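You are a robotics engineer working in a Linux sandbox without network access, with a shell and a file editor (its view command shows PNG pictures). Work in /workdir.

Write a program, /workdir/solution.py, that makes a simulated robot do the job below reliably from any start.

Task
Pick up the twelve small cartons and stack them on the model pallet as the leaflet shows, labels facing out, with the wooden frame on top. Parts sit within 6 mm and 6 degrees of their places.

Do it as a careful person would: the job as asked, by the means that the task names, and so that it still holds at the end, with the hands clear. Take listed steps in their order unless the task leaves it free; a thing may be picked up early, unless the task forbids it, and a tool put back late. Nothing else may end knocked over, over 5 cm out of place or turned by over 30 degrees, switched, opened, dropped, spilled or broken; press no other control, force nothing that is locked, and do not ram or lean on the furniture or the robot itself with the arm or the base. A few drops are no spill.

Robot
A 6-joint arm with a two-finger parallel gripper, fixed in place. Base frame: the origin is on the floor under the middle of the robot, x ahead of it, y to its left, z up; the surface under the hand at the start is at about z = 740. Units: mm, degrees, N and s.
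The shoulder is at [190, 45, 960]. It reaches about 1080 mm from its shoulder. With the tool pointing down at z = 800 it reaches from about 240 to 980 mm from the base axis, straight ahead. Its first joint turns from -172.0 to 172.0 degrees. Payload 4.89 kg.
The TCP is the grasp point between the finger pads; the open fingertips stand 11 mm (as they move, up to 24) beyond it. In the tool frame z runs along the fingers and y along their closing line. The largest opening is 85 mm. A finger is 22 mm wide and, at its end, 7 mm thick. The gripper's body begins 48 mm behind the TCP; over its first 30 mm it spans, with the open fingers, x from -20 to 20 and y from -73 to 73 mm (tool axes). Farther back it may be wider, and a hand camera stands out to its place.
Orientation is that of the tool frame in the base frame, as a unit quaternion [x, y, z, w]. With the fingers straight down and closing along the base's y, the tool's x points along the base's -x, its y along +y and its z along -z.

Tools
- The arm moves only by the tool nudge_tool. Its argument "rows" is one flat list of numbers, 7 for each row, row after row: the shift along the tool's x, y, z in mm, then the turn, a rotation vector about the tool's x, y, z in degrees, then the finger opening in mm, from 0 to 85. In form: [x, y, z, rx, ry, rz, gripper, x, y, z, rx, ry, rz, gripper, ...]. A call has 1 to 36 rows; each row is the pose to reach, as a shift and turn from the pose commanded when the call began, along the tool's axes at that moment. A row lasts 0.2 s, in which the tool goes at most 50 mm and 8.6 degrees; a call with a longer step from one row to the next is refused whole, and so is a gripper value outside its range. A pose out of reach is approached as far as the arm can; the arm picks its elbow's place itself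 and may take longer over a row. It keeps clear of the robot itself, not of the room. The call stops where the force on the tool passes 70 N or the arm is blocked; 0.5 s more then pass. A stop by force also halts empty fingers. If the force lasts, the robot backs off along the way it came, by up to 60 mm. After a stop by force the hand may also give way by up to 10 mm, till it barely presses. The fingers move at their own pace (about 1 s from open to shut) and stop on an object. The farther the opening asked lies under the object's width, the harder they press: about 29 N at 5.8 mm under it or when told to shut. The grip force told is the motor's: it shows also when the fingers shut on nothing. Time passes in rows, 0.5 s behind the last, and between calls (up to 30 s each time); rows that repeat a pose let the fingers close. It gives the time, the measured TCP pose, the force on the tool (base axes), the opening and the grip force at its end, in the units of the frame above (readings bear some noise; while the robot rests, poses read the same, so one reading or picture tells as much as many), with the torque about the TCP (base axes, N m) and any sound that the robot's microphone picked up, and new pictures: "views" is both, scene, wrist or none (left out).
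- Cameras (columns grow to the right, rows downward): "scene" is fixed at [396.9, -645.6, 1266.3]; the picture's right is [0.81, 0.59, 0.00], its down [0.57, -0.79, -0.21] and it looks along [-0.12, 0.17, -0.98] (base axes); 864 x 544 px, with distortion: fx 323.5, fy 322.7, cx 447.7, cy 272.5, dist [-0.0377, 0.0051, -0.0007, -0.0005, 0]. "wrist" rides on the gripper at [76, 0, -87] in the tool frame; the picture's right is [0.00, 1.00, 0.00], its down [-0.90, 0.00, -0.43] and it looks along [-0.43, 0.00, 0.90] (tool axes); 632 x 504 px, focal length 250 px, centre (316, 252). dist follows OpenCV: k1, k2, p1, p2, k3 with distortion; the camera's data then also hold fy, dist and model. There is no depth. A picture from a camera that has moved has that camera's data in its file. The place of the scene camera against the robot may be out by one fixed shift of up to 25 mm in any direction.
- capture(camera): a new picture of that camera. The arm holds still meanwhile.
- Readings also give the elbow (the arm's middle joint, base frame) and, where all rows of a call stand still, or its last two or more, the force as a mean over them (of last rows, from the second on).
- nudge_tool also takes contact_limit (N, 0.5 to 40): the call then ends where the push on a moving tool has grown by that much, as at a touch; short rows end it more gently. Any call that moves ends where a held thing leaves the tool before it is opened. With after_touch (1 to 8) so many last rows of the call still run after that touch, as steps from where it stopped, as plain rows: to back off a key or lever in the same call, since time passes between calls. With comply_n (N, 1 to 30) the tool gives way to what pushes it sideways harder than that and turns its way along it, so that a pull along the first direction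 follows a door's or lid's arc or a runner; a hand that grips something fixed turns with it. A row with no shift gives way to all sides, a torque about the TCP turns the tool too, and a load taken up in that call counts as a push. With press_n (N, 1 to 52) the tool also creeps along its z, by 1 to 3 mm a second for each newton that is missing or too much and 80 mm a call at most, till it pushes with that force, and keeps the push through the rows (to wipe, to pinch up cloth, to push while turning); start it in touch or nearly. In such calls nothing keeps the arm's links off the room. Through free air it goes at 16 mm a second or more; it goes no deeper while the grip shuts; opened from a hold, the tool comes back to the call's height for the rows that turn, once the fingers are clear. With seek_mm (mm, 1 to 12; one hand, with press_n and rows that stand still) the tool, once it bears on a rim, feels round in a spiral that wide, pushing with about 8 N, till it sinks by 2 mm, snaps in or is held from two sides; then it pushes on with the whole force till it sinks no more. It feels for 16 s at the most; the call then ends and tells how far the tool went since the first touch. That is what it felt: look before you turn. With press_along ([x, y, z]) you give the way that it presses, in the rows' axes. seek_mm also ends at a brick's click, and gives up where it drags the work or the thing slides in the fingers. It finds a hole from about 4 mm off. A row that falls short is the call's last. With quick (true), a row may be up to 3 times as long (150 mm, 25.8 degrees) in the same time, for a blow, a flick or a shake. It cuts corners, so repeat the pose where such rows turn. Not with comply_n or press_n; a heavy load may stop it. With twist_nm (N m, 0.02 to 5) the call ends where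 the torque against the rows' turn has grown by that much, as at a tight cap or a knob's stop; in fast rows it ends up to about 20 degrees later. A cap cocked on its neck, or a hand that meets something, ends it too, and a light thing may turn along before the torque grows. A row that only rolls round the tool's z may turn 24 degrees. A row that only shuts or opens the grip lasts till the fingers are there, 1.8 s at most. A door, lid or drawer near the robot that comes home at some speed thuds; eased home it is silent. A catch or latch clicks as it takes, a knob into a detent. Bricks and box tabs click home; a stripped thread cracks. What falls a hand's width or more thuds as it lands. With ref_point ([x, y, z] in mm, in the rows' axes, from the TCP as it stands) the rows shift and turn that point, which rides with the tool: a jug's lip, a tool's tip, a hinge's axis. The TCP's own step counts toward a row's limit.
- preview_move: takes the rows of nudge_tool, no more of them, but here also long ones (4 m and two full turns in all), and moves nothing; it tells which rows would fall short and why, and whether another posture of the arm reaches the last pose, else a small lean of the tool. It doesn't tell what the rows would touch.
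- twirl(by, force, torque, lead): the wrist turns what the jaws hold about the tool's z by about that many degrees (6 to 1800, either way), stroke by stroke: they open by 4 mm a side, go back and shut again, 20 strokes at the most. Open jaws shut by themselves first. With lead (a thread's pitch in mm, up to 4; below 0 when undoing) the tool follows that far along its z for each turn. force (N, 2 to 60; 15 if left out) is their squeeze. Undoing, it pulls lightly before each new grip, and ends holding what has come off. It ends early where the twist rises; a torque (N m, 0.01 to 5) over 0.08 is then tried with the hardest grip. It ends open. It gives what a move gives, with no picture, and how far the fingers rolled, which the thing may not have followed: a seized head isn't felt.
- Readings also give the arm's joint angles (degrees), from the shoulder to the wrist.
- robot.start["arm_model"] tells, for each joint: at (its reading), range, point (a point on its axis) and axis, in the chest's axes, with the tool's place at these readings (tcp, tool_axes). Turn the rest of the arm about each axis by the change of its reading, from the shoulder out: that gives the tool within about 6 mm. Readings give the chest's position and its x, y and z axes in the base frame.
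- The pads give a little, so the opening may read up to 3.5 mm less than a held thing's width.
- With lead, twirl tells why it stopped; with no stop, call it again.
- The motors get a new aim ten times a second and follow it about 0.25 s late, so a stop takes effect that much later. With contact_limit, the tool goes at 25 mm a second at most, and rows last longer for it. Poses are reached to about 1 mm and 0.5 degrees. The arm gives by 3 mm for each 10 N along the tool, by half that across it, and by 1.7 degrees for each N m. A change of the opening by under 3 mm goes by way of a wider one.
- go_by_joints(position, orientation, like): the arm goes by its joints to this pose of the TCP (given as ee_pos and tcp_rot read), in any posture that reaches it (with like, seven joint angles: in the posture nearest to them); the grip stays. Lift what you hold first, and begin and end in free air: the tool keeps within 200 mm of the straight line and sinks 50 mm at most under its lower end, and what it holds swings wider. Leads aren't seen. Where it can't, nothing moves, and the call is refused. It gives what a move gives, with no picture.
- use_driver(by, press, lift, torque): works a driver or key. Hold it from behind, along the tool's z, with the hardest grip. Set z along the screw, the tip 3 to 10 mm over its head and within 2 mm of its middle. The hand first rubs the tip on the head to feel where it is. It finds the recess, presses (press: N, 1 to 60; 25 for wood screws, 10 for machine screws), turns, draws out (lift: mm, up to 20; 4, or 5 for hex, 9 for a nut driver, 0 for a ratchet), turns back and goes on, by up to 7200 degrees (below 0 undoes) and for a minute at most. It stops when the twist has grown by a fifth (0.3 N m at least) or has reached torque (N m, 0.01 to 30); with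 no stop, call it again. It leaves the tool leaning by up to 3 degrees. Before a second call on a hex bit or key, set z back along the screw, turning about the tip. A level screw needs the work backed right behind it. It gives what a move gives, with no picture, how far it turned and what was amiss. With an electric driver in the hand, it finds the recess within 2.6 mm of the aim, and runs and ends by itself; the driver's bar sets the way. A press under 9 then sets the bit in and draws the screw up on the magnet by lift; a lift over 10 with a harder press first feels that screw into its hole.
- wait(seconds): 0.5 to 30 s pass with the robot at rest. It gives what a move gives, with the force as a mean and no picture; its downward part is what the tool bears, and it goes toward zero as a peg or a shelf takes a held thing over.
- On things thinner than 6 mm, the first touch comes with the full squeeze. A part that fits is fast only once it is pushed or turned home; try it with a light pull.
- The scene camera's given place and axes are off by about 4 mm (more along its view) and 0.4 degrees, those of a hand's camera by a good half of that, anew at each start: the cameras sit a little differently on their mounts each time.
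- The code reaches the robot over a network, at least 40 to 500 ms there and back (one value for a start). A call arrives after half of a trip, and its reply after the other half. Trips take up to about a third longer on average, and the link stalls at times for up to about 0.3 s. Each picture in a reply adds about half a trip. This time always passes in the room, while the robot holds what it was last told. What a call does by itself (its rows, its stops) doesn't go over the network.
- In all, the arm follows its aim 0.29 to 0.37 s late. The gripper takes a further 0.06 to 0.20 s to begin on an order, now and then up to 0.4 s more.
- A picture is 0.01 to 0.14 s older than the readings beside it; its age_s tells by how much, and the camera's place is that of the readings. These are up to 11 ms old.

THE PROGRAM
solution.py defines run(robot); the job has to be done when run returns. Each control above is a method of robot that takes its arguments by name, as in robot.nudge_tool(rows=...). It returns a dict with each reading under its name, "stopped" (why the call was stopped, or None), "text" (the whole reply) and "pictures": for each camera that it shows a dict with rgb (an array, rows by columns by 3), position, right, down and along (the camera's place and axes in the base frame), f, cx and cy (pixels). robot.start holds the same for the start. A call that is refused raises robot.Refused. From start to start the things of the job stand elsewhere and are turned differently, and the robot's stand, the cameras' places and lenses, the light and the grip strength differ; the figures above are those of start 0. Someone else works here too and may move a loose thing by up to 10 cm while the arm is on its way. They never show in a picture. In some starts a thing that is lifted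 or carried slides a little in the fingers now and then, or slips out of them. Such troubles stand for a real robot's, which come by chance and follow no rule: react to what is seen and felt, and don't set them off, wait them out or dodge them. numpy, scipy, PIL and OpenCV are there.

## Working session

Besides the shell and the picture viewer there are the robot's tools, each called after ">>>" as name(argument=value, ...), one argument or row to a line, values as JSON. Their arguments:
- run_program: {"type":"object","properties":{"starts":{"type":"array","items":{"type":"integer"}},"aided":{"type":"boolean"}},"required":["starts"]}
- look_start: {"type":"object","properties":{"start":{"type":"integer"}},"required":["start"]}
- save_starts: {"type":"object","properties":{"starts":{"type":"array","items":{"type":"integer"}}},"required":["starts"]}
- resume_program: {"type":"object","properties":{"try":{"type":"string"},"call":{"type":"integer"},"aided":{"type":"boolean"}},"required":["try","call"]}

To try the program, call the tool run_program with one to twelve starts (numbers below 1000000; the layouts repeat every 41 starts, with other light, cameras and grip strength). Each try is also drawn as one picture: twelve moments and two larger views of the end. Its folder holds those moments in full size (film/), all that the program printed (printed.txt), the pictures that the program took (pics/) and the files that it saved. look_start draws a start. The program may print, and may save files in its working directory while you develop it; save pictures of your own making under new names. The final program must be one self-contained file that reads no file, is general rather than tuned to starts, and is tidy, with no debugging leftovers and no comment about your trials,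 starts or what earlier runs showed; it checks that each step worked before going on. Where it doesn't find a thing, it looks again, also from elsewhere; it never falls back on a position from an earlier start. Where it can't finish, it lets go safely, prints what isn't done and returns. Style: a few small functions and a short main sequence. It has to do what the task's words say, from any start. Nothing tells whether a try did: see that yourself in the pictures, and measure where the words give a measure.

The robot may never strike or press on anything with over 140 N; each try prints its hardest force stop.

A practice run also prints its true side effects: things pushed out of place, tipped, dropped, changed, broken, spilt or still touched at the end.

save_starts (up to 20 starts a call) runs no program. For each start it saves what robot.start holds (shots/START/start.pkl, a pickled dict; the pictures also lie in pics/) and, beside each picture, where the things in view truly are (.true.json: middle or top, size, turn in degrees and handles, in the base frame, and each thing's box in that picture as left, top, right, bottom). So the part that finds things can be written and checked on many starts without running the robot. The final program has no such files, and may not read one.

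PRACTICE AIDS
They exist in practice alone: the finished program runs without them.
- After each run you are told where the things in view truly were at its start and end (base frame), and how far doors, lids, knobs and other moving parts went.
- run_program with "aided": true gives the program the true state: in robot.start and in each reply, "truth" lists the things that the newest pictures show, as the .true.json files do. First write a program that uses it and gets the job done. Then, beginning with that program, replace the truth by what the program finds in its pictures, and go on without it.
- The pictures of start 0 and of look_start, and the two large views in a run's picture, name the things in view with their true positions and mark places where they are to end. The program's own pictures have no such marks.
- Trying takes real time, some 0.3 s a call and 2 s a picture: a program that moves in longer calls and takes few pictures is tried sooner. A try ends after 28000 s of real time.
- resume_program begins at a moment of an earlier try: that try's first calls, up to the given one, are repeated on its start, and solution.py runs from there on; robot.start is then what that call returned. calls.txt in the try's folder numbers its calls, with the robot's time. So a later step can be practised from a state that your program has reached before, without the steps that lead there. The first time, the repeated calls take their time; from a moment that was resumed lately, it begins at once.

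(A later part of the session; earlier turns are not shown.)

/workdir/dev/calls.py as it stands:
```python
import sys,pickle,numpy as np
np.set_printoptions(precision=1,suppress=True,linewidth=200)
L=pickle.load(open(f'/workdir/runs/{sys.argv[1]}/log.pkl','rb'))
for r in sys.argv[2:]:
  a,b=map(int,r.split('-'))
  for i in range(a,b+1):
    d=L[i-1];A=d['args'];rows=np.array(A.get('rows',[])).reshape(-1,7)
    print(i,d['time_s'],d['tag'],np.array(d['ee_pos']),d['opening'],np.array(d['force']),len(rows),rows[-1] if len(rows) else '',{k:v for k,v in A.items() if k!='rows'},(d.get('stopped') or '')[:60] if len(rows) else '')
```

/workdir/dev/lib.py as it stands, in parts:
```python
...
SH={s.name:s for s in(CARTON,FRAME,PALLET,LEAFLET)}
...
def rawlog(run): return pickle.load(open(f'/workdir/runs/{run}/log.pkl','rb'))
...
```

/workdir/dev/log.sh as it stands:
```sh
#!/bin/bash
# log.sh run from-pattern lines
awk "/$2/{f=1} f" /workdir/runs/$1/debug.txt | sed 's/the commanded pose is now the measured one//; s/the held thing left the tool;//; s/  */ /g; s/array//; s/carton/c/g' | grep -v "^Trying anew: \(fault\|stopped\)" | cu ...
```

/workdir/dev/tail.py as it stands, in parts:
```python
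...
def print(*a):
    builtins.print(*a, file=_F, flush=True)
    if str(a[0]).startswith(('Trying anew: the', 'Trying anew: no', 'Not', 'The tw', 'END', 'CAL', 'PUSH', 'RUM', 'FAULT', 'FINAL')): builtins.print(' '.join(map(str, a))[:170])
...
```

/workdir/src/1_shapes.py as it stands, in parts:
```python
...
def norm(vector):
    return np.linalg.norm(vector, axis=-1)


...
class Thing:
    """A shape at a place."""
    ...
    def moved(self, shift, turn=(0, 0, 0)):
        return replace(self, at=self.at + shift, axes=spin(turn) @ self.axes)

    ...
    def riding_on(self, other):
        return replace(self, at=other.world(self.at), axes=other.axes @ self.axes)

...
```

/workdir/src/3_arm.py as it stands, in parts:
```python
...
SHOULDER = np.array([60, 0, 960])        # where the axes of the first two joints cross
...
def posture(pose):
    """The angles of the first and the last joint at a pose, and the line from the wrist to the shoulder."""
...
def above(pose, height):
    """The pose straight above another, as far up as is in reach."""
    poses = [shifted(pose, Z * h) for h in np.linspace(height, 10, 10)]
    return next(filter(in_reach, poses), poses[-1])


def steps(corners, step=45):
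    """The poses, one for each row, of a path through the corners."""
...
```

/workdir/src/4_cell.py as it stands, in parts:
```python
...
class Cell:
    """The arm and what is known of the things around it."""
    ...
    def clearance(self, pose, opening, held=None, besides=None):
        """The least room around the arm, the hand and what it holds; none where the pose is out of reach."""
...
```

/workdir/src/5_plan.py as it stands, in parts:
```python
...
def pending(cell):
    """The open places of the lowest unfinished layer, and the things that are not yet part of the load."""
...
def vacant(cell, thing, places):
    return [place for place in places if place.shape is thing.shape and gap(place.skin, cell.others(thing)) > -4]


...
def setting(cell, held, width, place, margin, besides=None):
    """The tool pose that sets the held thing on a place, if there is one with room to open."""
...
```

>>> run_program(
  starts=[7,11,12,13,14,15],
  aided=true,
)

```text
start 7: the program ran to its end; ended at 1233 s after 471 calls; force stops 0; side effects: none; picture: runs/015_start7/film.png
truly, at the start (base frame, mm): small carton middle [207.0, -410.0, 761.0], turned 50.0 degrees; small carton middle [230.0, -506.0, 761.0], turned -125.0 degrees; small carton middle [298.0, -574.0, 761.0], turned 29.0 degrees; small carton middle [336.0, -726.0, 761.0], turned 136.0 degrees; small carton middle [74.0, -529.0, 761.0], turned -123.0 degrees; small carton middle [142.0, -608.0, 761.0], turned 56.0 degrees; small carton middle [207.0, -736.0, 761.0], turned -139.0 degrees; small carton middle [520.0, -572.0, 761.0], turned -156.0 degrees; small carton middle [435.0, -196.0, 761.0], turned -43.0 degrees; small carton middle [586.0, -326.0, 761.0],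 turned 56.0 degrees; small carton middle [707.0, -183.0, 761.0], turned 131.0 degrees; small carton middle [745.0, -360.0, 761.0], turned -134.0 degrees; top frame middle [609.0, -66.0, 748.0], turned -145.0 degrees; model pallet middle [428.0, -428.0, 755.0], turned -135.0 degrees
truly, at the end (base frame, mm): small carton middle [484.0, -446.0, 830.0], turned 45.0 degrees; small carton middle [447.0, -483.0, 788.0], turned 44.0 degrees; small carton middle [483.0, -411.0, 788.0], turned 135.0 degrees; small carton middle [372.0, -410.0, 830.0], turned -135.0 degrees; small carton middle [411.0, -373.0, 872.0], turned -134.0 degrees; small carton middle [374.0, -445.0, 872.0], turned -45.0 degrees; small carton middle [446.0, -484.0, 872.0], turned 46.0 degrees; small carton middle [374.0, -445.0, 788.0], turned -45.0 degrees; small carton middle [446.0, -375.0, 830.0], turned 135.0 degrees; small carton middle [410.0, -373.0, 788.0], turned -135.0 degrees; small carton middle [483.0, -412.0, 872.0], turned 135.0 degrees; small carton middle [409.0, -483.0, 830.0], turned -45.0 degrees; top frame middle [428.0, -429.0, 901.0], turned -135.0 degrees; model pallet middle [428.0, -428.0, 755.0], turned -135.0 degrees; leaflet middle [682.0, -657.0, 873.0], turned -129.0 degrees
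CAL 23 [ 427.8 -428.6  765. ] 44.99 mount [0.16, 0.06, 5.17, 0.07, 0.13, 0.08] err [-0.2 -0.6 -2. ] -0.0 tilt 0/0 [12, 1, 1]
Trying anew: the fingers did not close on the carton
Trying anew: no way is free
FAULT 163 6 r 95
Trying anew: no way is free
Trying anew: no way is free
Trying anew: no way is free
Trying anew: no way is free
Trying anew: no way is free
FAULT 447 12 r 128
The twelve cartons and the frame are stacked.
END 471 1232.5 real 1371 cpu 137

start 11: the program ran to its end; ended at 763 s after 327 calls; force stops 0; side effects: none; picture: runs/015_start11/film.png
truly, at the start (base frame, mm): small carton middle [297.0, -504.0, 761.0], turned 77.0 degrees; small carton middle [531.0, -833.0, 761.0], turned -102.0 degrees; small carton middle [382.0, -591.0, 761.0], turned 167.0 degrees; small carton middle [496.0, -691.0, 761.0], turned -139.0 degrees; small carton middle [163.0, -590.0, 761.0], turned -112.0 degrees; small carton middle [212.0, -671.0, 761.0], turned 50.0 degrees; small carton middle [319.0, -725.0, 761.0], turned -170.0 degrees; small carton middle [266.0, -854.0, 761.0], turned 111.0 degrees; small carton middle [579.0, -185.0, 761.0], turned 79.0 degrees; small carton middle [671.0, -237.0, 761.0], turned 56.0 degrees; small carton middle [730.0, -377.0, 761.0], turned 45.0 degrees; small carton middle [474.0, -277.0, 761.0], turned -140.0 degrees; top frame middle [905.0, -185.0, 748.0], turned 123.0 degrees; model pallet middle [534.0, -463.0, 755.0], turned -135.0 degrees
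truly, at the end (base frame, mm): small carton middle [590.0, -481.0, 830.0], turned 45.0 degrees; small carton middle [478.0, -481.0, 872.0], turned -45.0 degrees; small carton middle [516.0, -410.0, 788.0], turned -134.0 degrees; small carton middle [552.0, -517.0, 788.0], turned 45.0 degrees; small carton middle [589.0, -444.0, 872.0], turned 136.0 degrees; small carton middle [516.0, -407.0, 872.0], turned -135.0 degrees; small carton middle [479.0, -446.0, 830.0], turned -135.0 degrees; small carton middle [553.0, -519.0, 872.0], turned 45.0 degrees; small carton middle [515.0, -517.0, 830.0], turned -45.0 degrees; small carton middle [551.0, -407.0, 830.0], turned 135.0 degrees; small carton middle [588.0, -445.0, 788.0], turned 135.0 degrees; small carton middle [478.0, -482.0, 788.0], turned -45.0 degrees; top frame middle [533.0, -462.0, 901.0], turned 135.0 degrees; model pallet middle [534.0, -463.0, 755.0], turned -135.0 degrees
CAL 17 [ 534.8 -463.   764.6] 44.99 mount [0.54, 1.13, 2.6, -0.04, -0.28, -0.15] err [ 0.8  0.  -2.4] -0.0 tilt 0/0 [12, 1, 1]
FAULT 106 6 r 87
RUMMAGE 116 3 18s (array([ 462.6, -367.2,  788.1]), [-1.0, -0.01, -0.04], 'err [ 1.6 -1.2 -1.9] -70.4 tilt 90/92')
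FAULT 139 7 r 135
FAULT 198 9 r 83
RUMMAGE 208 3 21s (array([ 408.4, -511.5,  790.4]), [0.99, 0.09, -0.11], 'err [-0.6  4.5 -1.6] -134.9 tilt 94/97')
RUMMAGE 243 3 48s (array([ 300.5, -506.8,  788.5]), [-1.0, -0.0, -0.01], 'err [ 1.5  0.2 -1.5] -152.7 tilt 90/90')
The twelve cartons and the frame are stacked.
END 327 763.2 real 978 cpu 115

start 12: the program ran to its end; ended at 1059 s after 414 calls; force stops 0; side effects: pl carton12 was dropped, not set down; pl carton3 was dropped, not set down; pl carton5 was dropped, not set down; picture: runs/015_start12/film.png
truly, at the start (base frame, mm): small carton middle [352.0, -352.0, 761.0], turned -117.0 degrees; small carton middle [156.0, -649.0, 761.0], turned -131.0 degrees; small carton middle [386.0, -648.0, 761.0], turned 58.0 degrees; small carton middle [579.0, -574.0, 761.0], turned -110.0 degrees; small carton middle [229.0, -527.0, 761.0], turned 133.0 degrees; small carton middle [435.0, -730.0, 761.0], turned 36.0 degrees; small carton middle [206.0, -723.0, 761.0], turned -118.0 degrees; small carton middle [374.0, -893.0, 761.0], turned -136.0 degrees; small carton middle [504.0, -257.0, 761.0], turned -151.0 degrees; small carton middle [561.0, -133.0, 761.0], turned 35.0 degrees; small carton middle [666.0, -274.0, 761.0], turned 143.0 degrees; small carton middle [718.0, -414.0, 761.0], turned 108.0 degrees; top frame middle [799.0, -140.0, 748.0], turned -123.0 degrees; model pallet middle [463.0, -463.0, 755.0], turned -135.0 degrees
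truly, at the end (base frame, mm): small carton middle [410.0, -481.0, 788.0], turned -45.0 degrees; small carton middle [446.0, -409.0, 872.0], turned -135.0 degrees; small carton middle [516.0, -447.0, 788.0], turned 135.0 degrees; small carton middle [446.0, -409.0, 788.0], turned -135.0 degrees; small carton middle [482.0, -408.0, 830.0], turned 136.0 degrees; small carton middle [445.0, -518.0, 830.0], turned -46.0 degrees; small carton middle [517.0, -446.0, 872.0], turned 134.0 degrees; small carton middle [479.0, -519.0, 872.0], turned 45.0 degrees; small carton middle [481.0, -519.0, 788.0], turned 45.0 degrees; small carton middle [408.0, -481.0, 872.0], turned -46.0 degrees; small carton middle [518.0, -481.0, 830.0], turned 45.0 degrees; small carton middle [410.0, -445.0, 830.0], turned -135.0 degrees; top frame middle [463.0, -464.0, 901.0], turned -135.0 degrees; model pallet middle [463.0, -463.0, 755.0], turned -135.0 degrees; leaflet middle [652.0, -735.0, 873.0], turned -138.0 degrees
CAL 17 [ 462.4 -463.1  765.1] 44.99 mount [-0.87, -1.28, 1.04, 0.45, -0.17, -0.21] err [-0.6 -0.1 -1.9] -0.0 tilt 0/0 [12, 1, 1]
FAULT 57 2 r 110
RUMMAGE 67 3 22s (array([ 396.4, -604. ,  766.8]), [-0.0, -0.31, 0.95], 'err [-0.6  0.  -1.2] 0.4 tilt 18/18')
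FAULT 144 4 r 103
RUMMAGE 154 3 17s (array([ 318.4, -517. ,  766.9]), [-0.01, -0.32, 0.95], 'err [-0.6  0.  -1.1] 0.5 tilt 18/18')
FAULT 181 5 r 66
RUMMAGE 191 3 13s
RUMMAGE 198 3 14s (array([ 692.6, -409.9,  755.7]), [-0.03, 0.97, -0.24], 'err [ 3.6 -8.9 -5.3] -179.0 tilt 180/104')
Trying anew: the fingers met something on their way down
RUMMAGE 228 3 48s (array([ 613.7, -552.9,  760.7]), [-0.0, -0.01, -1.0], 'err [-1.3  0.1 -0.3] 0.3 tilt 180/180')
RUMMAGE 266 3 14s
RUMMAGE 273 3 16s (array([ 676. , -414.7,  788.9]), [1.0, -0.0, 0.0], 'err [-1.   0.3 -1.1] 48.6 tilt 90/90')
Trying anew: the fingers did not close on the carton
PUSH 374 968.2 carton [ 376.4 -900.4  806.6  109.3  -20. ] 85 [-18.5  46.5   0. ] err [-0.5  0.1 -1.9] -0.3 tilt 0/0
The twelve cartons and the frame are stacked.
END 414 1059.0 real 1293 cpu 189

start 13: the program ran to its end; ended at 971 s after 395 calls; force stops 0; side effects: none; picture: runs/015_start13/film.png
truly, at the start (base frame, mm): small carton middle [260.0, -435.0, 761.0], turned -64.0 degrees; small carton middle [399.0, -300.0, 761.0], turned 23.0 degrees; small carton middle [399.0, -479.0, 761.0], turned 122.0 degrees; small carton middle [459.0, -637.0, 761.0], turned 141.0 degrees; small carton middle [137.0, -558.0, 761.0], turned -106.0 degrees; small carton middle [235.0, -605.0, 761.0], turned 60.0 degrees; small carton middle [319.0, -648.0, 761.0], turned -138.0 degrees; small carton middle [434.0, -810.0, 761.0], turned 22.0 degrees; small carton middle [502.0, -188.0, 761.0], turned -18.0 degrees; small carton middle [626.0, -216.0, 761.0], turned -133.0 degrees; small carton middle [744.0, -335.0, 761.0], turned 146.0 degrees; small carton middle [875.0, -253.0, 761.0], turned -84.0 degrees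; top frame middle [759.0, -87.0, 748.0], turned 178.0 degrees; model pallet middle [534.0, -393.0, 755.0], turned -135.0 degrees
truly, at the end (base frame, mm): small carton middle [479.0, -375.0, 830.0], turned -135.0 degrees; small carton middle [515.0, -339.0, 788.0], turned -135.0 degrees; small carton middle [480.0, -411.0, 788.0], turned -45.0 degrees; small carton middle [552.0, -338.0, 830.0], turned 135.0 degrees; small carton middle [517.0, -337.0, 872.0], turned -135.0 degrees; small carton middle [481.0, -411.0, 872.0], turned -45.0 degrees; small carton middle [517.0, -447.0, 830.0], turned -45.0 degrees; small carton middle [552.0, -448.0, 872.0], turned 46.0 degrees; small carton middle [552.0, -448.0, 788.0], turned 45.0 degrees; small carton middle [588.0, -375.0, 788.0], turned 135.0 degrees; small carton middle [590.0, -410.0, 830.0], turned 45.0 degrees; small carton middle [587.0, -374.0, 872.0], turned 135.0 degrees; top frame middle [533.0, -394.0, 901.0], turned -135.0 degrees; model pallet middle [534.0, -393.0, 755.0], turned -135.0 degrees; leaflet middle [794.0, -597.0, 873.0], turned -143.0 degrees
CAL 17 [ 533.3 -392.6  765.9] 45.01 mount [-0.17, 3.01, -1.2, -0.35, 0.0, 0.3] err [-0.7  0.4 -1.1] 0.0 tilt 0/0 [12, 1, 1]
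FAULT 54 2 r 137
FAULT 99 4 r 100
RUMMAGE 109 3 16s (array([ 712.5, -401.1,  758.3]), [-0.02, -0.08, -1.0], 'err [ 3.5 -0.1 -6.7] -179.4 tilt 90/175')
Trying anew: no place is free
RUMMAGE 145 3 12s
RUMMAGE 152 3 12s
RUMMAGE 159 3 11s (array([ 759.8, -321.7,  764. ]), [-0.01, 1.0, -0.05], 'err [-0.2  0.3 -1. ] -0.6 tilt 90/93')
RUMMAGE 231 3 37s (array([ 518.3, -404.3,  855.4]), [-0.55, -0.12, 0.83], 'err [ 0.3 -0.3 -1.6] -0.1 tilt 34/34')
FAULT 310 9 r 58
RUMMAGE 320 3 25s (array([ 523.2, -330.4,  870.7]), [0.01, 0.03, 1.0], 'err [ 0.2 -0.4 -1.3] -0.4 tilt 0/2')
Trying anew: the fingers met something on their way down
PUSH 361 901.2 carton [ 494.7 -873.   807.4  116.5  -20. ] 85 [-42.   79.6   0. ] err [-1.   0.1 -1.1] -0.2 tilt 0/0
The twelve cartons and the frame are stacked.
END 395 970.9 real 1147 cpu 152

start 14: the program crashed; ended at 2501 s after 696 calls; force stops 0; side effects: pl carton12 is still touched; picture: runs/015_start14/film.png
truly, at the start (base frame, mm): small carton middle [467.0, -294.0, 761.0], turned 153.0 degrees; small carton middle [366.0, -396.0, 761.0], turned 89.0 degrees; small carton middle [286.0, -502.0, 761.0], turned -29.0 degrees; small carton middle [526.0, -652.0, 761.0], turned -49.0 degrees; small carton middle [216.0, -644.0, 761.0], turned -94.0 degrees; small carton middle [455.0, -727.0, 761.0], turned 123.0 degrees; small carton middle [362.0, -664.0, 761.0], turned -128.0 degrees; small carton middle [348.0, -837.0, 761.0], turned 106.0 degrees; small carton middle [611.0, -264.0, 761.0], turned 42.0 degrees; small carton middle [720.0, -492.0, 761.0], turned 70.0 degrees; small carton middle [698.0, -320.0, 761.0], turned -37.0 degrees; small carton middle [876.0, -453.0, 761.0], turned -132.0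 degrees; top frame middle [774.0, -86.0, 748.0], turned 102.0 degrees; model pallet middle [534.0, -463.0, 755.0], turned -135.0 degrees
truly, at the end (base frame, mm): small carton middle [479.0, -482.0, 788.0], turned -45.0 degrees; small carton middle [515.0, -409.0, 788.0], turned -135.0 degrees; small carton middle [552.0, -408.0, 830.0], turned 135.0 degrees; small carton middle [587.0, -445.0, 788.0], turned 135.0 degrees; small carton middle [517.0, -408.0, 872.0], turned -136.0 degrees; small carton middle [479.0, -481.0, 872.0], turned -46.0 degrees; small carton middle [515.0, -519.0, 830.0], turned -45.0 degrees; small carton middle [589.0, -445.0, 872.0], turned 134.0 degrees; small carton middle [586.0, -482.0, 830.0], turned 46.0 degrees; small carton middle [552.0, -518.0, 788.0], turned 45.0 degrees; small carton middle [480.0, -445.0, 830.0], turned -135.0 degrees; small carton middle [375.0, -384.0, 900.0], turned 45.0 degrees; top frame middle [358.0, -704.0, 748.0], turned 102.0 degrees; model pallet middle [534.0, -463.0, 755.0], turned -135.0 degrees
6s
RUMMAGE 599 3 7s
RUMMAGE 606 3 8s
RUMMAGE 613 3 7s
RUMMAGE 620 3 8s
RUMMAGE 658 3 18s (array([ 361.2, -699.7,  769.8]), [-0.01, 0.68, 0.73], 'err [ 0.2 -0.7 -3.2] -0.1 tilt 48/43')
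RUMMAGE 674 3 13s (array([ 362.3, -701.5,  769.3]), [0.0, 0.81, 0.59], 'err [ 0.3 -0.5 -2.7] 0.3 tilt 60/54')
END 696 2501.3 real 3360 cpu 1231
Traceback (most recent call last):
  File "solution.py", line 1176, in run
    try: _run(_Proxy(robot))
         ~~~~^^^^^^^^^^^^^^^
  File "solution.py", line 1067, in run
    stack(cell)
    ~~~~~^^^^^^
  File "solution.py", line 1045, in stack
    do(cell, job)
    ~~^^^^^^^^^^^
  File "solution.py", line 1012, in do
    put_down(cell)
    ~~~~~~~~^^^^^^
  File "solution.py", line 975, in put_down
    if any(put(cell, *plan, width) for plan in islice((plan for plan in plans if plan[1] is not None), 3)):
       ~~~^^^^^^^^^^^^^^^^^^^^^^^^^^^^^^^^^^^^^^^^^^^^^^^^^^^^^^^^^^^^^^^^^^^^^^^^^^^^^^^^^^^^^^^^^^^^^^^^
  File "solution.py", line 975, in <genexpr>
    if any(put(cell, *plan, width) for plan in islice((plan for plan in plans if plan[1] is not None), 3)):
           ~~~^^^^^^^^^^^^^^^^^^^^
  File "solution.py", line 1136, in put
    ok = _put(cell, place, *a)
  File "solution.py", line 951, in put
    cell.visit(above(shifted(planned, outward), CARRY))
    ~~~~~~~~~~^^^^^^^^^^^^^^^^^^^^^^^^^^^^^^^^^^^^^^^^^
  File "solution.py", line 1171, in _v
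    _visit(s, pose)
    ~~~~~~^^^^^^^^^
  File "solution.py", line 700, in visit
    if self.arm.move(*self.route(pose), **guard):
       ~~~~~~~~~~~~~^^^^^^^^^^^^^^^^^^^^^^^^^^^^
  File "solution.py", line 518, in move
    if self.send([[*p.at, *Rotation.from_matrix(p.axes).as_rotvec(degrees=True)] for p in part], **options):
       ~~~~~~~~~^^^^^^^^^^^^^^^^^^^^^^^^^^^^^^^^^^^^^^^^^^^^^^^^^^^^^^^^^^^^^^^^^^^^^^^^^^^^^^^^^^^^^^^^^^^
  File "solution.py", line 505, in send
    self.reading = self.robot.nudge_tool(rows=[float(x) for row in rows for x in (*row, self.opening)], **options)
                   ~~~~~~~~~~~~~~~~~~~~~^^^^^^^^^^^^^^^^^^^^^^^^^^^^^^^^^^^^^^^^^^^^^^^^^^^^^^^^^^^^^^^^^^^^^^^^^^
  File "solution.py", line 1098, in call
    if d['time_s'] > _CAP: raise RuntimeError('time cap')
                           ^^^^^^^^^^^^^^^^^^^^^^^^^^^^^^
RuntimeError: time cap

start 15: the program ran to its end; ended at 1079 s after 332 calls; force stops 0; side effects: none; picture: runs/015_start15/film.png
truly, at the start (base frame, mm): small carton middle [264.0, -424.0, 761.0], turned 147.0 degrees; small carton middle [305.0, -543.0, 761.0], turned -117.0 degrees; small carton middle [397.0, -580.0, 761.0], turned 35.0 degrees; small carton middle [490.0, -657.0, 761.0], turned 72.0 degrees; small carton middle [128.0, -551.0, 761.0], turned -71.0 degrees; small carton middle [196.0, -648.0, 761.0], turned 37.0 degrees; small carton middle [269.0, -686.0, 761.0], turned -132.0 degrees; small carton middle [384.0, -828.0, 761.0], turned -142.0 degrees; small carton middle [518.0, -173.0, 761.0], turned -110.0 degrees; small carton middle [610.0, -267.0, 761.0], turned 72.0 degrees; small carton middle [786.0, -367.0, 761.0], turned -31.0 degrees; small carton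 middle [384.0, -331.0, 761.0], turned 44.0 degrees; top frame middle [732.0, -90.0, 748.0], turned 11.0 degrees; model pallet middle [499.0, -428.0, 755.0], turned -135.0 degrees
truly, at the end (base frame, mm): small carton middle [554.0, -445.0, 830.0], turned 45.0 degrees; small carton middle [553.0, -409.0, 788.0], turned 135.0 degrees; small carton middle [394.0, -493.0, 767.0], turned -50.0 degrees; small carton middle [517.0, -482.0, 788.0], turned 45.0 degrees; small carton middle [443.0, -446.0, 872.0], turned -45.0 degrees; small carton middle [482.0, -483.0, 830.0], turned -45.0 degrees; small carton middle [554.0, -412.0, 872.0], turned 135.0 degrees; small carton middle [479.0, -374.0, 872.0], turned -135.0 degrees; small carton middle [515.0, -372.0, 830.0], turned 135.0 degrees; small carton middle [482.0, -372.0, 788.0], turned -135.0 degrees; small carton middle [444.0, -410.0, 830.0], turned -135.0 degrees; small carton middle [445.0, -443.0, 788.0], turned -45.0 degrees; top frame middle [732.0, -90.0, 748.0], turned 11.0 degrees; model pallet middle [499.0, -428.0, 755.0], turned -135.0 degrees
CAL 17 [ 498.9 -427.1  764.7] 44.95 mount [-1.37, 0.66, 1.09, 0.31, -0.0, -0.25] err [-0.1  0.9 -2.3] -0.0 tilt 0/0 [12, 1, 1]
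FAULT 39 1 r 53
RUMMAGE 49 3 26s (array([ 402.5, -501.2,  763.3]), [0.01, 1.0, -0.02], 'err [-1.5 -1.2 -3.7] 179.9 tilt 95/91')
FAULT 73 2 r 63
RUMMAGE 83 3 17s (array([ 389.7, -507. ,  809.7]), [-0.08, -0.03, 1.0], 'err [ 0.7  1.  -2.3] -0.2 tilt 6/5')
FAULT 173 8 r 82
RUMMAGE 183 3 19s (array([ 397.9, -495.5,  811.2]), [-0.02, 0.11, 0.99], 'err [ 0.9  0.5 -1.8] 0.1 tilt 6/6')
PUSH 211 569.3 carton [ 403.3 -492.9  858.2  214.3    0. ] 85 [-45.1 -21.7  -0. ] err [ 0.9  0.5 -1.8] 0.1 tilt 6/6
RUMMAGE 225 3 17s (array([ 394.5, -497.3,  811.1]), [-0.03, 0.12, 0.99], 'err [ 0.5  0.7 -1.9] -0.4 tilt 6/7')
PUSH 227 632.9 carton [ 400.2 -496.3  858.3  213.9    0. ] 85 [-49.1  -9.4  -0. ] err [ 0.3  0.6 -1.9] -0.2 tilt 6/7
RUMMAGE 241 3 25s (array([ 391.9, -496.9,  810.9]), [-0.02, 0.12, 0.99], 'err [ 0.9  1.1 -1.1] 0.2 tilt 5/7')
PUSH 243 699.3 carton [ 397.7 -496.2  858.   213.7    0. ] 85 [-49.1  -9.5  -0. ] err [ 0.8  0.7 -1.1] 0.3 tilt 5/7
RUMMAGE 257 3 21s (array([ 379.9, -495.2,  810.3]), [-0.02, 0.1, 0.99], 'err [ 0.9  0.8 -1.7] 0.4 tilt 5/6')
PUSH 259 763.1 carton [ 385.5 -493.8  857.1  122.9    0. ] 85 [-48.9 -10.4  -0. ] err [ 0.7  0.9 -1.7] 0.4 tilt 5/6
RUMMAGE 273 3 22s (array([ 319.3, -514.9,  762.5]), [0.01, 1.0, 0.01], 'err [ 0.3  0.1 -2.5] 0.2 tilt 90/90')
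RUMMAGE 309 3 9s
RUMMAGE 316 3 17s (array([ 393.7, -493.2,  764.1]), [-0.0, 1.0, 0.07], 'err [-0.3 -0.2 -2.9] 180.0 tilt 94/86')
RUMMAGE 323 3 9s
RUMMAGE 330 3 22s (array([ 393.8, -493.5,  763.8]), [0.01, 1.0, 0.07], 'err [-0.2 -0.5 -3.2] 179.9 tilt 94/86')
Not stacked: 1 cartons and the frame, because nothing that is left can be found and taken.
END 332 1079.3 real 1413 cpu 444
```

```bash
cd /workdir; grep -n -B4 -A3 "no way\|did not close" runs/015_start7/debug.txt | cut -c1-200 | head -70; grep -n -B4 -A8 "did not close" runs/015_start12/debug.txt | cut -c1-200
```

```text
10-  look 21 [ 454.3 -390.1  887.9  230.5   14.6] lost 0 new 0
11-  look 23 [ 402.9 -456.1  885.1  230.6  -24.7] lost 0 new 0
12-CAL 23 [ 427.8 -428.6  765. ] 44.99 mount [0.16, 0.06, 5.17, 0.07, 0.13, 0.08] err [-0.2 -0.6 -2. ] -0.0 tilt 0/0 [12, 1, 1]
13-PICK 25 64.7 carton [ 519.5 -573.1  772.   204.3    0. ] 68.0 [ 0.  0. 13.] err [-0.5 -1.1 -2. ] 0.3 tilt 0/0
14:Trying anew: the fingers did not close on the carton
15-  look 32  NEW carton[ 579.9 -532.4  759. ] err [-0.1 -0.4 -2. ] 0.2 tilt 0/0 
16-PICK 39 96.9 carton [ 579.9 -532.1  772.   203.1    0. ] 68.0 [ 0.  0. 13.] err [-0.1 -0.1 -2. ] 0.1 tilt 0/0
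17-  held 46 [-0.5  0.4  0.9] 0.8 err [-0.8 -0.6 -3. ] -0.0 tilt 0/1 
--
19-PICK 53 134.2 carton [ 586.4 -327.2  772.    56.2    0. ] 68.0 [ 0.  0. 13.] err [ 0.4 -1.2 -2. ] 0.2 tilt 0/0
20-  held 60 [ 0.8 -0.5  1.1] 0.6 err [ 0.1 -0.1 -3.2] -0.8 tilt 0/1 
21-  put 65 True seen off [-0.2 -0.7  0. ] 0.2 grain 0.8 place err [ 0.1 -0.7 -2. ] -0.0 tilt 0/0
22-PICK 67 167.6 carton [ 298.6 -575.   772.   208.8    0. ] 68.0 [ 0.  0. 13.] err [ 0.6 -1.  -2. ] -0.2 tilt 0/0
23:Trying anew: no way is free
24-  look 77  NEW carton[ 297.8 -574.8  759. ] err [-0.2 -0.8 -2. ] -0.4 tilt 0/0 
25-PICK 84 216.1 carton [ 297.6 -574.8  772.   208.5    0. ] 68.0 [ 0.  0. 13.] err [-0.4 -0.8 -2. ] -0.5 tilt 0/0
26-  held 91 [-0.7  0.3  1.4] 0.7 err [-0.6  0.2 -3.5] 0.2 tilt 0/1 
--
67-  # 254 646.0 put/put [589.6, -305.4, 978.0] 0.0 [-0.3, -0.3, 1.2] ['heard: thud', 'stopped in row 17: the held thing left the tool; the commanded pose is now the measured one']
68-Trying anew: stopped in row 17: the held thing left the tool; the commanded pose is now the measured one
69-  look 259  NEW carton[ 644.5 -251.4  759. ] err [ 0.5 -0.4 -2. ] 0.1 tilt 0/0 
70-PICK 266 673.1 carton [ 644.5 -251.4  772.   311.9    0. ] 68.0 [ 0.  0. 13.] err [ 0.5 -0.4 -2. ] -0.1 tilt 0/0
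71:Trying anew: no way is free
72-  look 276  NEW carton[ 642.6 -253.   759. ] err [ 0.6 -1.  -2. ] -0.1 tilt 0/0 
73-PICK 283 728.3 carton [ 642.7 -252.9  772.   311.8    0. ] 68.0 [ 0.  0. 13.] err [ 0.7 -0.9 -2. ] -0.2 tilt 0/0
74-  # 287 738.5 pick/rise [642.0, -252.4, 872.7] 0.0 [0.2, -0.2, 0.2] ['stopped in row 4: the held thing left the tool; the commanded pose is now the measured one']
75-Trying anew: stopped in row 4: the held thing left the tool; the commanded pose is now the measured one
76-  look 292  NEW carton[ 644.3 -253.2  759. ] err [ 0.3 -1.2 -2. ] -0.4 tilt 0/0 
77-PICK 299 769.8 carton [ 644.3 -252.9  772.   311.5    0. ] 68.0 [ 0.  0. 13.] err [ 0.3 -0.9 -2. ] -0.5 tilt 0/0
78:Trying anew: no way is free
79-  look 309  NEW carton[ 643.7 -254.3  759. ] err [ 0.7 -1.3 -2. ] -0.3 tilt 0/0 
80-PICK 316 825.7 carton [ 643.6 -254.1  772.   311.5    0. ] 68.0 [ 0.  0. 13.] err [ 0.6 -1.1 -2. ] -0.5 tilt 0/0
81-  held 322 [-1.5 -0.7  1.2] 0.9 err [ 0.4 -1.  -2.6] 0.2 tilt 0/1 
82-  put 327 True seen off [-1.6  0.5  0. ] 0.7 grain 0.8 place err [ 1.3 -1.3 -2. ] 1.0 tilt 0/0
83-PICK 329 856.1 carton [ 433.7 -192.8  772.   179.3    0. ] 68.0 [ 0.  0. 13.] err [-0.3 -0.8 -2. ] 0.3 tilt 0/0
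84:Trying anew: no way is free
85-  look 339  NEW carton[ 433.6 -194.7  759. ] err [-0.4 -0.7 -2. ] 0.0 tilt 0/0 
86-PICK 346 906.9 carton [ 433.6 -194.9  772.   179.1    0. ] 68.0 [ 0.  0. 13.] err [-0.4 -0.9 -2. ] 0.1 tilt 0/0
87-  # 350 917.9 pick/rise [431.2, -195.1, 867.7] 0.0 [-0.4, 0.2, 0.7] ['stopped in row 4: the held thing left the tool; the commanded pose is now the measured one']
88-Trying anew: stopped in row 4: the held thing left the tool; the commanded pose is now the measured one
89-  look 355  NEW carton[ 432.6 -196.8  759. ] err [-0.4 -0.8 -2. ] 0.2 tilt 0/0 
90-PICK 362 945.5 carton [ 432.6 -196.9  772.   179.3    0. ] 68.0 [ 0.  0. 13.] err [-0.4 -0.9 -2. ] 0.3 tilt 0/0
91:Trying anew: no way is free
92-  look 372  NEW carton[ 432.6 -198.3  759. ] err [ 0.6 -0.3 -2. ] 0.3 tilt 0/0 
93-PICK 379 995.6 carton [ 432.5 -198.2  772.   179.3    0. ] 68.0 [ 0.  0. 13.] err [ 0.5 -0.2 -2. ] 0.3 tilt 0/0
94:Trying anew: no way is free
95-  look 389  NEW carton[ 432.9 -199.9  759. ] err [-0.1 -0.9 -2. ] 0.1 tilt 0/0 
96-PICK 396 1045.8 carton [ 432.9 -199.9  772.   179.1    0. ] 68.0 [ 0.  0. 13.] err [-0.1 -0.9 -2. ] 0.1 tilt 0/0
97-  # 400 1056.5 pick/rise [436.4, -199.8, 873.3] 0.0 [0.2, -0.5, 0.5] ['stopped in row 4: the held thing left the tool; the commanded pose is now the measured one']
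86-PICK 321 851.0 carton [ 560.4 -132.3  772.1   34.8    0. ] 68.0 [ 0.  0. 13.] err [-0.6  0.7 -1.9] -0.2 tilt 0/0
87-  held 327 [-0.8  0.2  0.5] 0.8 err [-0.7 -0.  -2.1] 0.0 tilt 0/1 
88-  put 332 True seen off [-0.5 -0.6  0. ] 0.6 grain 0.8 place err [-0.5  0.2 -1.9] 1.0 tilt 0/0
89-PICK 334 879.7 carton [ 149.  -656.8  772.1   48.6    0. ] 68.0 [10. -0. 13.] err [-0.4 -0.3 -1.9] -0.4 tilt 0/0
90:Trying anew: the fingers did not close on the carton
91-  look 341  NEW carton[ 188.5 -602.7  759.1] err [-0.5 -0.7 -1.9] 0.5 tilt 0/0 
92-PICK 348 910.1 carton [ 188.4 -602.   772.1  228.5    0. ] 68.0 [ 0.  0. 13.] err [-0.6  0.  -1.9] 0.5 tilt 0/0
93-  held 354 [-0.2  0.8  0.6] 0.8 err [-0.8  0.6 -2.6] -0.2 tilt 0/1 
94-  put 359 True seen off [0.1 0.  0. ] 0.5 grain 0.8 place err [-1.3  0.7 -1.9] -0.0 tilt 0/0
95-PICK 361 937.6 carton [ 205.3 -722.4  772.1  241.6    0. ] 68.0 [ 0.  0. 13.] err [-0.7  0.6 -1.9] -0.4 tilt 0/0
96-  held 367 [ 0.  -0.3 -0. ] 1.0 err [-0.   0.3 -2. ] 0.1 tilt 0/1 
97-  put 372 True seen off [-1.  -0.2  0. ] 0.5 grain 0.8 place err [ 0.3  0.5 -1.9] -0.0 tilt 0/0
98-PUSH 374 968.2 carton [ 376.4 -900.4  806.6  109.3  -20. ] 85 [-18.5  46.5   0. ] err [-0.5  0.1 -1.9] -0.3 tilt 0/0
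```

```bash
cd /workdir; dev/log.sh 015_start14 'FAULT' 100 | grep -v "^ held\|^ put.*True seen off \[[ -]*[01]" | head -90
```

```text
FAULT 83 4 r 66
RUMMAGE 93 3 10s (([ 614.6, -325.6, 794.7]), [-0.99, -0.04, -0.11], 'err [ -2.4 -11.6 0.7] 13.6 tilt 113/96')
PICK 95 222.1 c [ 618.1 -317.1 803.9 247.6 45. ] 69.60969883019216 [ 0. 0. 13.] err [ -2.4 -11.6 0.7] 13.6 tilt 113/96
 put 106 True seen off [-2. -0.1 0. ] 0.9 grain 1.1 place err [ 2.8 -0.7 -2. ] -1.1 tilt 0/0
PICK 108 251.3 c [ 700.3 -318.8 772. 139. 0. ] 68.0 [ 0. 0. 13.] err [ 0.3 -0.8 -2. ] 0.0 tilt 0/0
PICK 121 279.4 c [ 269.2 -493.6 772. -28.5 0. ] 68.0 [20. -0. 13.] err [ 0.8 -1.1 -2. ] 0.5 tilt 0/0
PICK 135 311.0 c [ 375.2 -648.7 772. 51.9 0. ] 68.0 [-20. 0. 13.] err [ 0.9 -0.4 -2. ] -0.1 tilt 0/0
PICK 148 338.2 c [ 455.5 -727.4 772. 122.7 0. ] 68.0 [ 0. 0. 13.] err [ 0.5 -0.4 -2. ] -0.3 tilt 0/0
FAULT 155 8 r 55
 look 161 LOST ?[ 515.2 -519.2 828. ] 
 look 166 LOST ?[ 480.4 -445.5 828. ] 
RUMMAGE 166 3 20s (([ 474.1, -491.7, 870. ]), [0.0, -0.0, 1.0], 'err [ 0.1 -0.7 -2. ] 0.0 tilt 0/0')
PICK 168 406.4 c [ 474.1 -491.7 883. 141. 0. ] 68.17822574532143 [ 0. 0. 13.] err [ 0.1 -0.7 -2. ] 0.0 tilt 0/0
PICK 181 431.7 c [ 215.7 -644. 772. 85.8 0. ] 68.0 [ 0. 0. 13.] err [-0.3 -0. -2. ] -0.2 tilt 0/0
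PICK 194 460.1 c [ 348.2 -837.6 772. 106.3 0. ] 68.0 [ 0. 0. 13.] err [ 0.2 -0.6 -2. ] 0.3 tilt 0/0
PUSH 207 487.6 c [ 883. -458.6 806.6 150.9 -20. ] 85 [-40.6 29.2 0. ] err [ 0.3 -1.1 -2. ] 0.4 tilt 0/0
 look 214 NEW c[ 838.1 -427.1 759. ] err [ 0.1 -0.1 -2. ] -0.5 tilt 0/0 
PICK 216 505.2 c [ 824.8 -442.1 772. 228.5 0. ] 68.0 [-20. -0. 13.] err [ 0.1 -0.1 -2. ] -0.5 tilt 0/0
PICK 230 537.3 frame [ 787.2 -148.8 766. 11.6 0. ] 42.0 [ -0. -64. 20.] err [ 0.4 -0.1 -2. ] -0.4 tilt 0/0
FAULT 237 12 r 56
 look 242 LOST ?[ 517.5 -408.6 870. ] ?[ 587.9 -445.2 870. ] ?[ 553.3 -517.9 870. ] 
 look 244 LOST ?[ 478.6 -481.2 870. ] 
RUMMAGE 247 3 63s (([ 561.7, -519.5, 887.4]), [-0.02, 0.01, -1.0], 'err [ 8.7 -1.5 15.4] 177.9 tilt 0/179')
RUMMAGE 247 3 32s (([ 604.3, -447.1, 886.8]), [-0.01, -0.06, -1.0], 'err [16.3 -2.1 14.8] 179.2 tilt 0/176')
RUMMAGE 247 3 30s (([ 519.4, -400.1, 871.2]), [-0.1, -0.27, -0.96], 'err [ 2.4 7.9 -0.8] -178.5 tilt 0/163')
RUMMAGE 247 3 30s (([ 484.2, -480.2, 882.9]), [0.02, 0.05, -1.0], 'err [ 5.2 -0.2 10.9] 179.3 tilt 0/177')
RUMMAGE 247 3 15s
 look 249 LOST ?[ 604.3 -447.1 886.8] 
 look 251 LOST ?[ 519.4 -400.1 871.2] 
 look 254 LOST back[ 604.3 -447.1 886.8] 
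RUMMAGE 254 3 23s (([ 531.4, -400.2, 878.1]), [-0.03, 0.23, -0.97], 'err [14.4 7.8 6.1] 178.2 tilt 0/167')
RUMMAGE 254 3 11s
 look 256 LOST ?[ 604.3 -447.1 886.8] 
RUMMAGE 261 3 8s
RUMMAGE 261 3 6s
RUMMAGE 268 3 8s
RUMMAGE 268 3 3s
RUMMAGE 275 3 24s
RUMMAGE 275 3 12s
 look 277 LOST back[ 604.3 -447.1 886.8] 
RUMMAGE 282 3 12s
 look 289 MOVED [ 533.2 -417.9 878.1][ 1.7 -17.6 0. ]
 look 293 LOST ?[ 604.3 -447.1 886.8] 
PICK 313 910.4 c [ 587.9 -495.7 896.9 223. 45. ] 59.60990202402726 [13.9 0. 27.4] err [13.5 2.4 15.4] 178.0 tilt 0/179
Trying anew: the fingers met something on their way down
 look 321 LOST ?[ 586.8 -481.8 828. ] 
 look 324 LOST ?[ 515.2 -519.2 828. ] 
RUMMAGE 324 3 35s
RUMMAGE 324 3 11s
RUMMAGE 331 3 31s
RUMMAGE 331 3 20s (([ 541.8, -455.2, 915.9]), [-0.23, 0.02, 0.97], 'err [-5.2 6.8 14.9] 1.2 tilt 0/13')
RUMMAGE 331 3 36s
 look 335 LOST ?[ 541.8 -455.2 915.9] 
RUMMAGE 338 3 34s
RUMMAGE 338 3 25s
 look 345 LOST back[ 547.7 -462.3 915.9] 
 look 347 MOVED [ 548.9 -446.5 915.9][ 1.2 15.9 0. ]
PICK 369 1171.9 frame [ 515.3 -392. 937.3 211.7 0. ] 42.92874019422124 [ 0. -64. 21.4] err [ 1.9 15.5 14.9] -11.0 tilt 0/13
Trying anew: the fingers did not close on the frame
RUMMAGE 381 3 32s
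RUMMAGE 381 3 15s
 look 388 LOST ?[ 515.2 -519.2 828. ] 
RUMMAGE 388 3 28s (([ 603.9, -445.3, 885.7]), [-0.01, 0.99, -0.11], 'err [15.9 -0.3 13.7] -2.2 tilt 0/96')
RUMMAGE 388 3 22s
RUMMAGE 388 3 11s
RUMMAGE 395 3 28s
RUMMAGE 395 3 14s
PICK 426 1449.8 c [ 583.4 -499.8 900.7 223.3 0. ] 68.60990202402726 [20. 0. 13.4] err [15.9 4.5 15.4] 178.3 tilt 0/179
 put 432 False
PICK 441 1503.8 c [ 357.2 -670.3 768.2 45. 45. ] 68.0 [ 0. -0. 13.] err [-10.3 33.2 -11. ] 154.0 tilt 9/180
Trying anew: the fingers met something on their way down
RUMMAGE 452 3 7s
RUMMAGE 459 3 12s
RUMMAGE 466 3 10s
RUMMAGE 473 3 10s
RUMMAGE 480 3 9s
PICK 511 1795.1 c [ 371.4 -656.1 768.2 45. 45. ] 68.0 [-14.1 0. -1.1] err [-10.3 33.2 -11. ] 154.0 tilt 9/180
Trying anew: the fingers met something on their way down
RUMMAGE 522 3 8s
RUMMAGE 529 3 19s
RUMMAGE 536 3 8s
RUMMAGE 543 3 8s
```

```bash
cd /workdir/dev; python calls.py 015_start7 67-75; cat >> lib.py <<'E'
class _R: pass
def cell_at(run,n):
    L=rawlog(run);d=L[n-1];r=_R();r.start=d;c=Cell(r);st=L[n]['state'] if n<len(L) else d['state']
    c.things=[Thing(SH[a],*b) for a,*b in st['things']];c.table=st['table'];c.mount=st['mount'];c.homes=st['homes']
    if st['held']: c.held=Thing(SH[st['held'][0]],*st['held'][1:]);c.arm.opening=0
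    return c
E
cat > t11.py <<'E'
from lib import *
c=cell_at('015_start7',71);print(c.arm.pose,c.held.at)
th=c.held.riding_on(c.arm.hand);w=c.arm.reading['opening']+1
for pl in vacant(c,th,pending(c)[0]):
    p=setting(c,c.held,w,pl,0);print(p)
    if p is None: continue
    e=above(p,100);print(e,[c.clearance(q,w,h) for q in (c.arm.pose,e) for h in (c.held,c.held.moved(40*Z))])
    for q in steps([c.arm.pose,e],25): print(q,posture(q)[:2],norm(posture(q)[2][2]-SHOULDER),c.clearance(q,w,c.held))
    break
E
python t11.py
```

```text
67 167.6 approach/visit [ 298.9 -575.3  848.1] 68.3 [-0.4 -1.2 -0.3] 0  {'camera': 'wrist'} 
68 169.9 pick [ 299.3 -574.   821.9] 68.3 [ 0.4 -0.7 -0.2] 2 [ 0.1  0.4 26.1  0.   0.   0.1 68. ] {} 
69 173.1 pick [ 296.4 -573.9  770.3] 68.3 [ 0.7  0.3 -0.4] 11 [ 1.1 -0.5 49.9  0.   0.   0.1 68. ] {'contact_limit': 8} 
70 175.6 pick/grip [ 296.2 -573.7  770.7] 48.9 [-0.7 -0.6 -0.4] 1 [0. 0. 0. 0. 0. 0. 0.] {} 
71 177.4 pick/rise [ 298.2 -573.1  870.4] 48.9 [ 0.3  0.9 -1.3] 4 [   0.    0. -100.    0.    0.   -0.    0.] {} 
72 185.0 let_go/grip [ 298.2 -573.1  870.2] 48.9 [-0.5  0.6 -0.8] 1 [0. 0. 0. 0. 0. 0. 0.] {} 
73 190.4 let_go [ 296.3 -575.1  770.6] 48.9 [-0.3 -0.5  0.3] 24 [  0.    0.  112.2   0.    0.   -0.    0. ] {'contact_limit': 3} stopped in row 23: the force on the tool changed by as much 
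74 192.3 let_go/grip [ 296.3 -575.1  770.6] 61.2 [ 0.8  0.2 -0.3] 1 [ 0.   0.   0.   0.   0.   0.  60.9] {} 
75 193.9 let_go/rise [ 298.3 -574.6  846.3] 61.2 [0.2 0.3 0.4] 3 [ -0.    0.1 -75.    0.1   0.   -0.   60.9] {} 
[ 298.2  -573.1   870.4   208.71   -0.  ] [-1.51  0.   11.73]
[ 483.71 -411.97  797.7   -45.08    0.  ]
[ 483.71 -411.97  897.7   -45.08    0.  ] [np.float64(62.7518416704308), np.float64(30.36105454411656), np.float64(58.0428026175032), np.float64(18.137445677229085)]
[ 303.66 -568.36  871.2   201.25    0.  ] (np.float64(-79.3100683229431), np.float64(-100.55710098178119)) 526.477769565711 62.49408751026817
[ 309.11 -563.62  872.01  193.78    0.  ] (np.float64(-78.71491072906146), np.float64(-92.49740605268464)) 524.5890736290861 56.99169641944797
[ 314.57 -558.88  872.81  186.32    0.  ] (np.float64(-78.11402594391005), np.float64(-84.43198393231827)) 522.7795992419597 52.621558390836306
[ 320.02 -554.14  873.61  178.85    0.  ] (np.float64(-77.5074852426583), np.float64(-76.3609058958516)) 521.0500088365382 49.993866016814046
[ 325.48 -549.41  874.41  171.39    0.  ] (np.float64(-76.89536650035426), np.float64(-68.28424981833261)) 519.4009408793647 49.46163631804365
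[ 330.94 -544.67  875.22  163.92    0.  ] (np.float64(-76.27775426625644), np.float64(-60.202100249019864)) 517.8330087659804 50.396624275990526
[ 336.39 -539.93  876.02  156.46    0.  ] (np.float64(-75.65473982165068), np.float64(-52.114548469199185)) 516.3467997444386 50.104143563078935
[ 341.85 -535.19  876.82  149.      0.  ] (np.float64(-75.02642122015523), np.float64(-44.0216925324888)) 514.9428738718929 48.73643955188037
[ 347.3  -530.45  877.63  141.53    0.  ] (np.float64(-74.39290330957432), np.float64(-35.92363728669296)) 513.6217630084215 46.61730570726117
[ 352.76 -525.71  878.43  134.07    0.  ] (np.float64(-73.75429773442852), np.float64(-27.82049437633221)) 512.3839698521765 43.8865404451028
[ 358.22 -520.97  879.23  126.6     0.  ] (np.float64(-73.11072291836932), np.float64(-19.712382225058082)) 511.2299670198198 40.21793612946465
[ 363.67 -516.23  880.04  119.14    0.  ] (np.float64(-72.46230402577585), np.float64(-11.599425997249663)) 510.1601961760756 40.33529411764698
[ 369.13 -511.49  880.84  111.67    0.  ] (np.float64(-71.8091729019316), np.float64(-3.481757538190506)) 509.17506721605 41.138235294117635
[ 374.59 -506.75  881.64  104.21    0.  ] (np.float64(-71.15146799129008), np.float64(4.640484707665952)) 508.2749575037747 41.941176470588175
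[ 380.04 -502.02  882.44   96.74    0.  ] (np.float64(-70.48933423345765), np.float64(12.767155800713317)) 507.4602111702018 42.74411764705883
[ 385.5  -497.28  883.25   89.28    0.  ] (np.float64(-69.82292293665122), np.float64(20.89810443273467)) 506.7311384736296 43.54705882352937
[ 390.95 -492.54  884.05   81.81    0.  ] (np.float64(-69.15239162852242), np.float64(29.03317307607842)) 506.08801522526585 44.34999999999991
[ 396.41 -487.8   884.85   74.35    0.  ] (np.float64(-68.47790388438429), np.float64(37.1721981554315)) 505.5310822823398 45.15294117647056
[ 401.87 -483.06  885.66   66.89    0.  ] (np.float64(-67.79962913302182), np.float64(45.31501024200889)) 505.06054511086637 45.9558823529411
[ 407.32 -478.32  886.46   59.42    0.  ] (np.float64(-67.11774244041933), np.float64(53.46143426982631)) 504.6765734198355 46.75882352941176
[ 412.78 -473.58  887.26   51.96    0.  ] (np.float64(-66.4324242718902), np.float64(61.61128977357039)) 504.37930086826617 47.5617647058823
[ 418.23 -468.84  888.06   44.49    0.  ] (np.float64(-65.7438602332477), np.float64(69.76439114742783)) 504.1688248462097 48.36470588235295
[ 423.69 -464.1   888.87   37.03    0.  ] (np.float64(-65.0522407918073), np.float64(77.92054792408317)) 504.04520633043745 49.16764705882349
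[ 429.15 -459.36  889.67   29.56    0.  ] (np.float64(-64.35776097815976), np.float64(86.07956507294561)) 504.0084698151897 49.970588235294144
[ 434.6  -454.63  890.47   22.1     0.  ] (np.float64(-63.660620069798576), np.float64(94.24124331652175)) 504.05860331800085 50.773529411764684
[ 440.06 -449.89  891.28   14.63    0.  ] (np.float64(-62.96102125782216), np.float64(102.40537946371306)) 504.1955584602673 51.576470588235225
[ 445.51 -445.15  892.08    7.17    0.  ] (np.float64(-62.25917129806112), np.float64(110.57176675868907)) 504.4192506218704 52.37941176470588
[ 450.97 -440.41  892.88   -0.3     0.  ] (np.float64(-61.555280148099975), np.float64(118.74019524386512)) 504.7295591688283 53.18235294117642
[ 456.43 -435.67  893.69   -7.76    0.  ] (np.float64(-60.84956059177092), np.float64(126.91045213540912)) 505.12632775262676 53.98529411764707
[ 461.88 -430.93  894.49  -15.22    0.  ] (np.float64(-60.142227852792814), np.float64(135.08232220960215)) 505.60936467955526 54.78823529411761
[ 467.34 -426.19  895.29  -22.69    0.  ] (np.float64(-59.43349919930998), np.float64(143.25558819829996)) 506.1784433480859 55.591176470588266
[ 472.79 -421.45  896.09  -30.15    0.  ] (np.float64(-58.7235935411523), np.float64(151.43003119167253)) 506.83330275204816 56.394117647058806
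[ 478.25 -416.71  896.9   -37.62    0.  ] (np.float64(-58.012731021689085), np.float64(159.6054310463507)) 507.5736480470939 57.19705882352946
[ 483.71 -411.97  897.7   -45.08    0.  ] (np.float64(-57.30113260618381), np.float64(167.7815667970709)) 508.3991511777083 58.0428026175032
```

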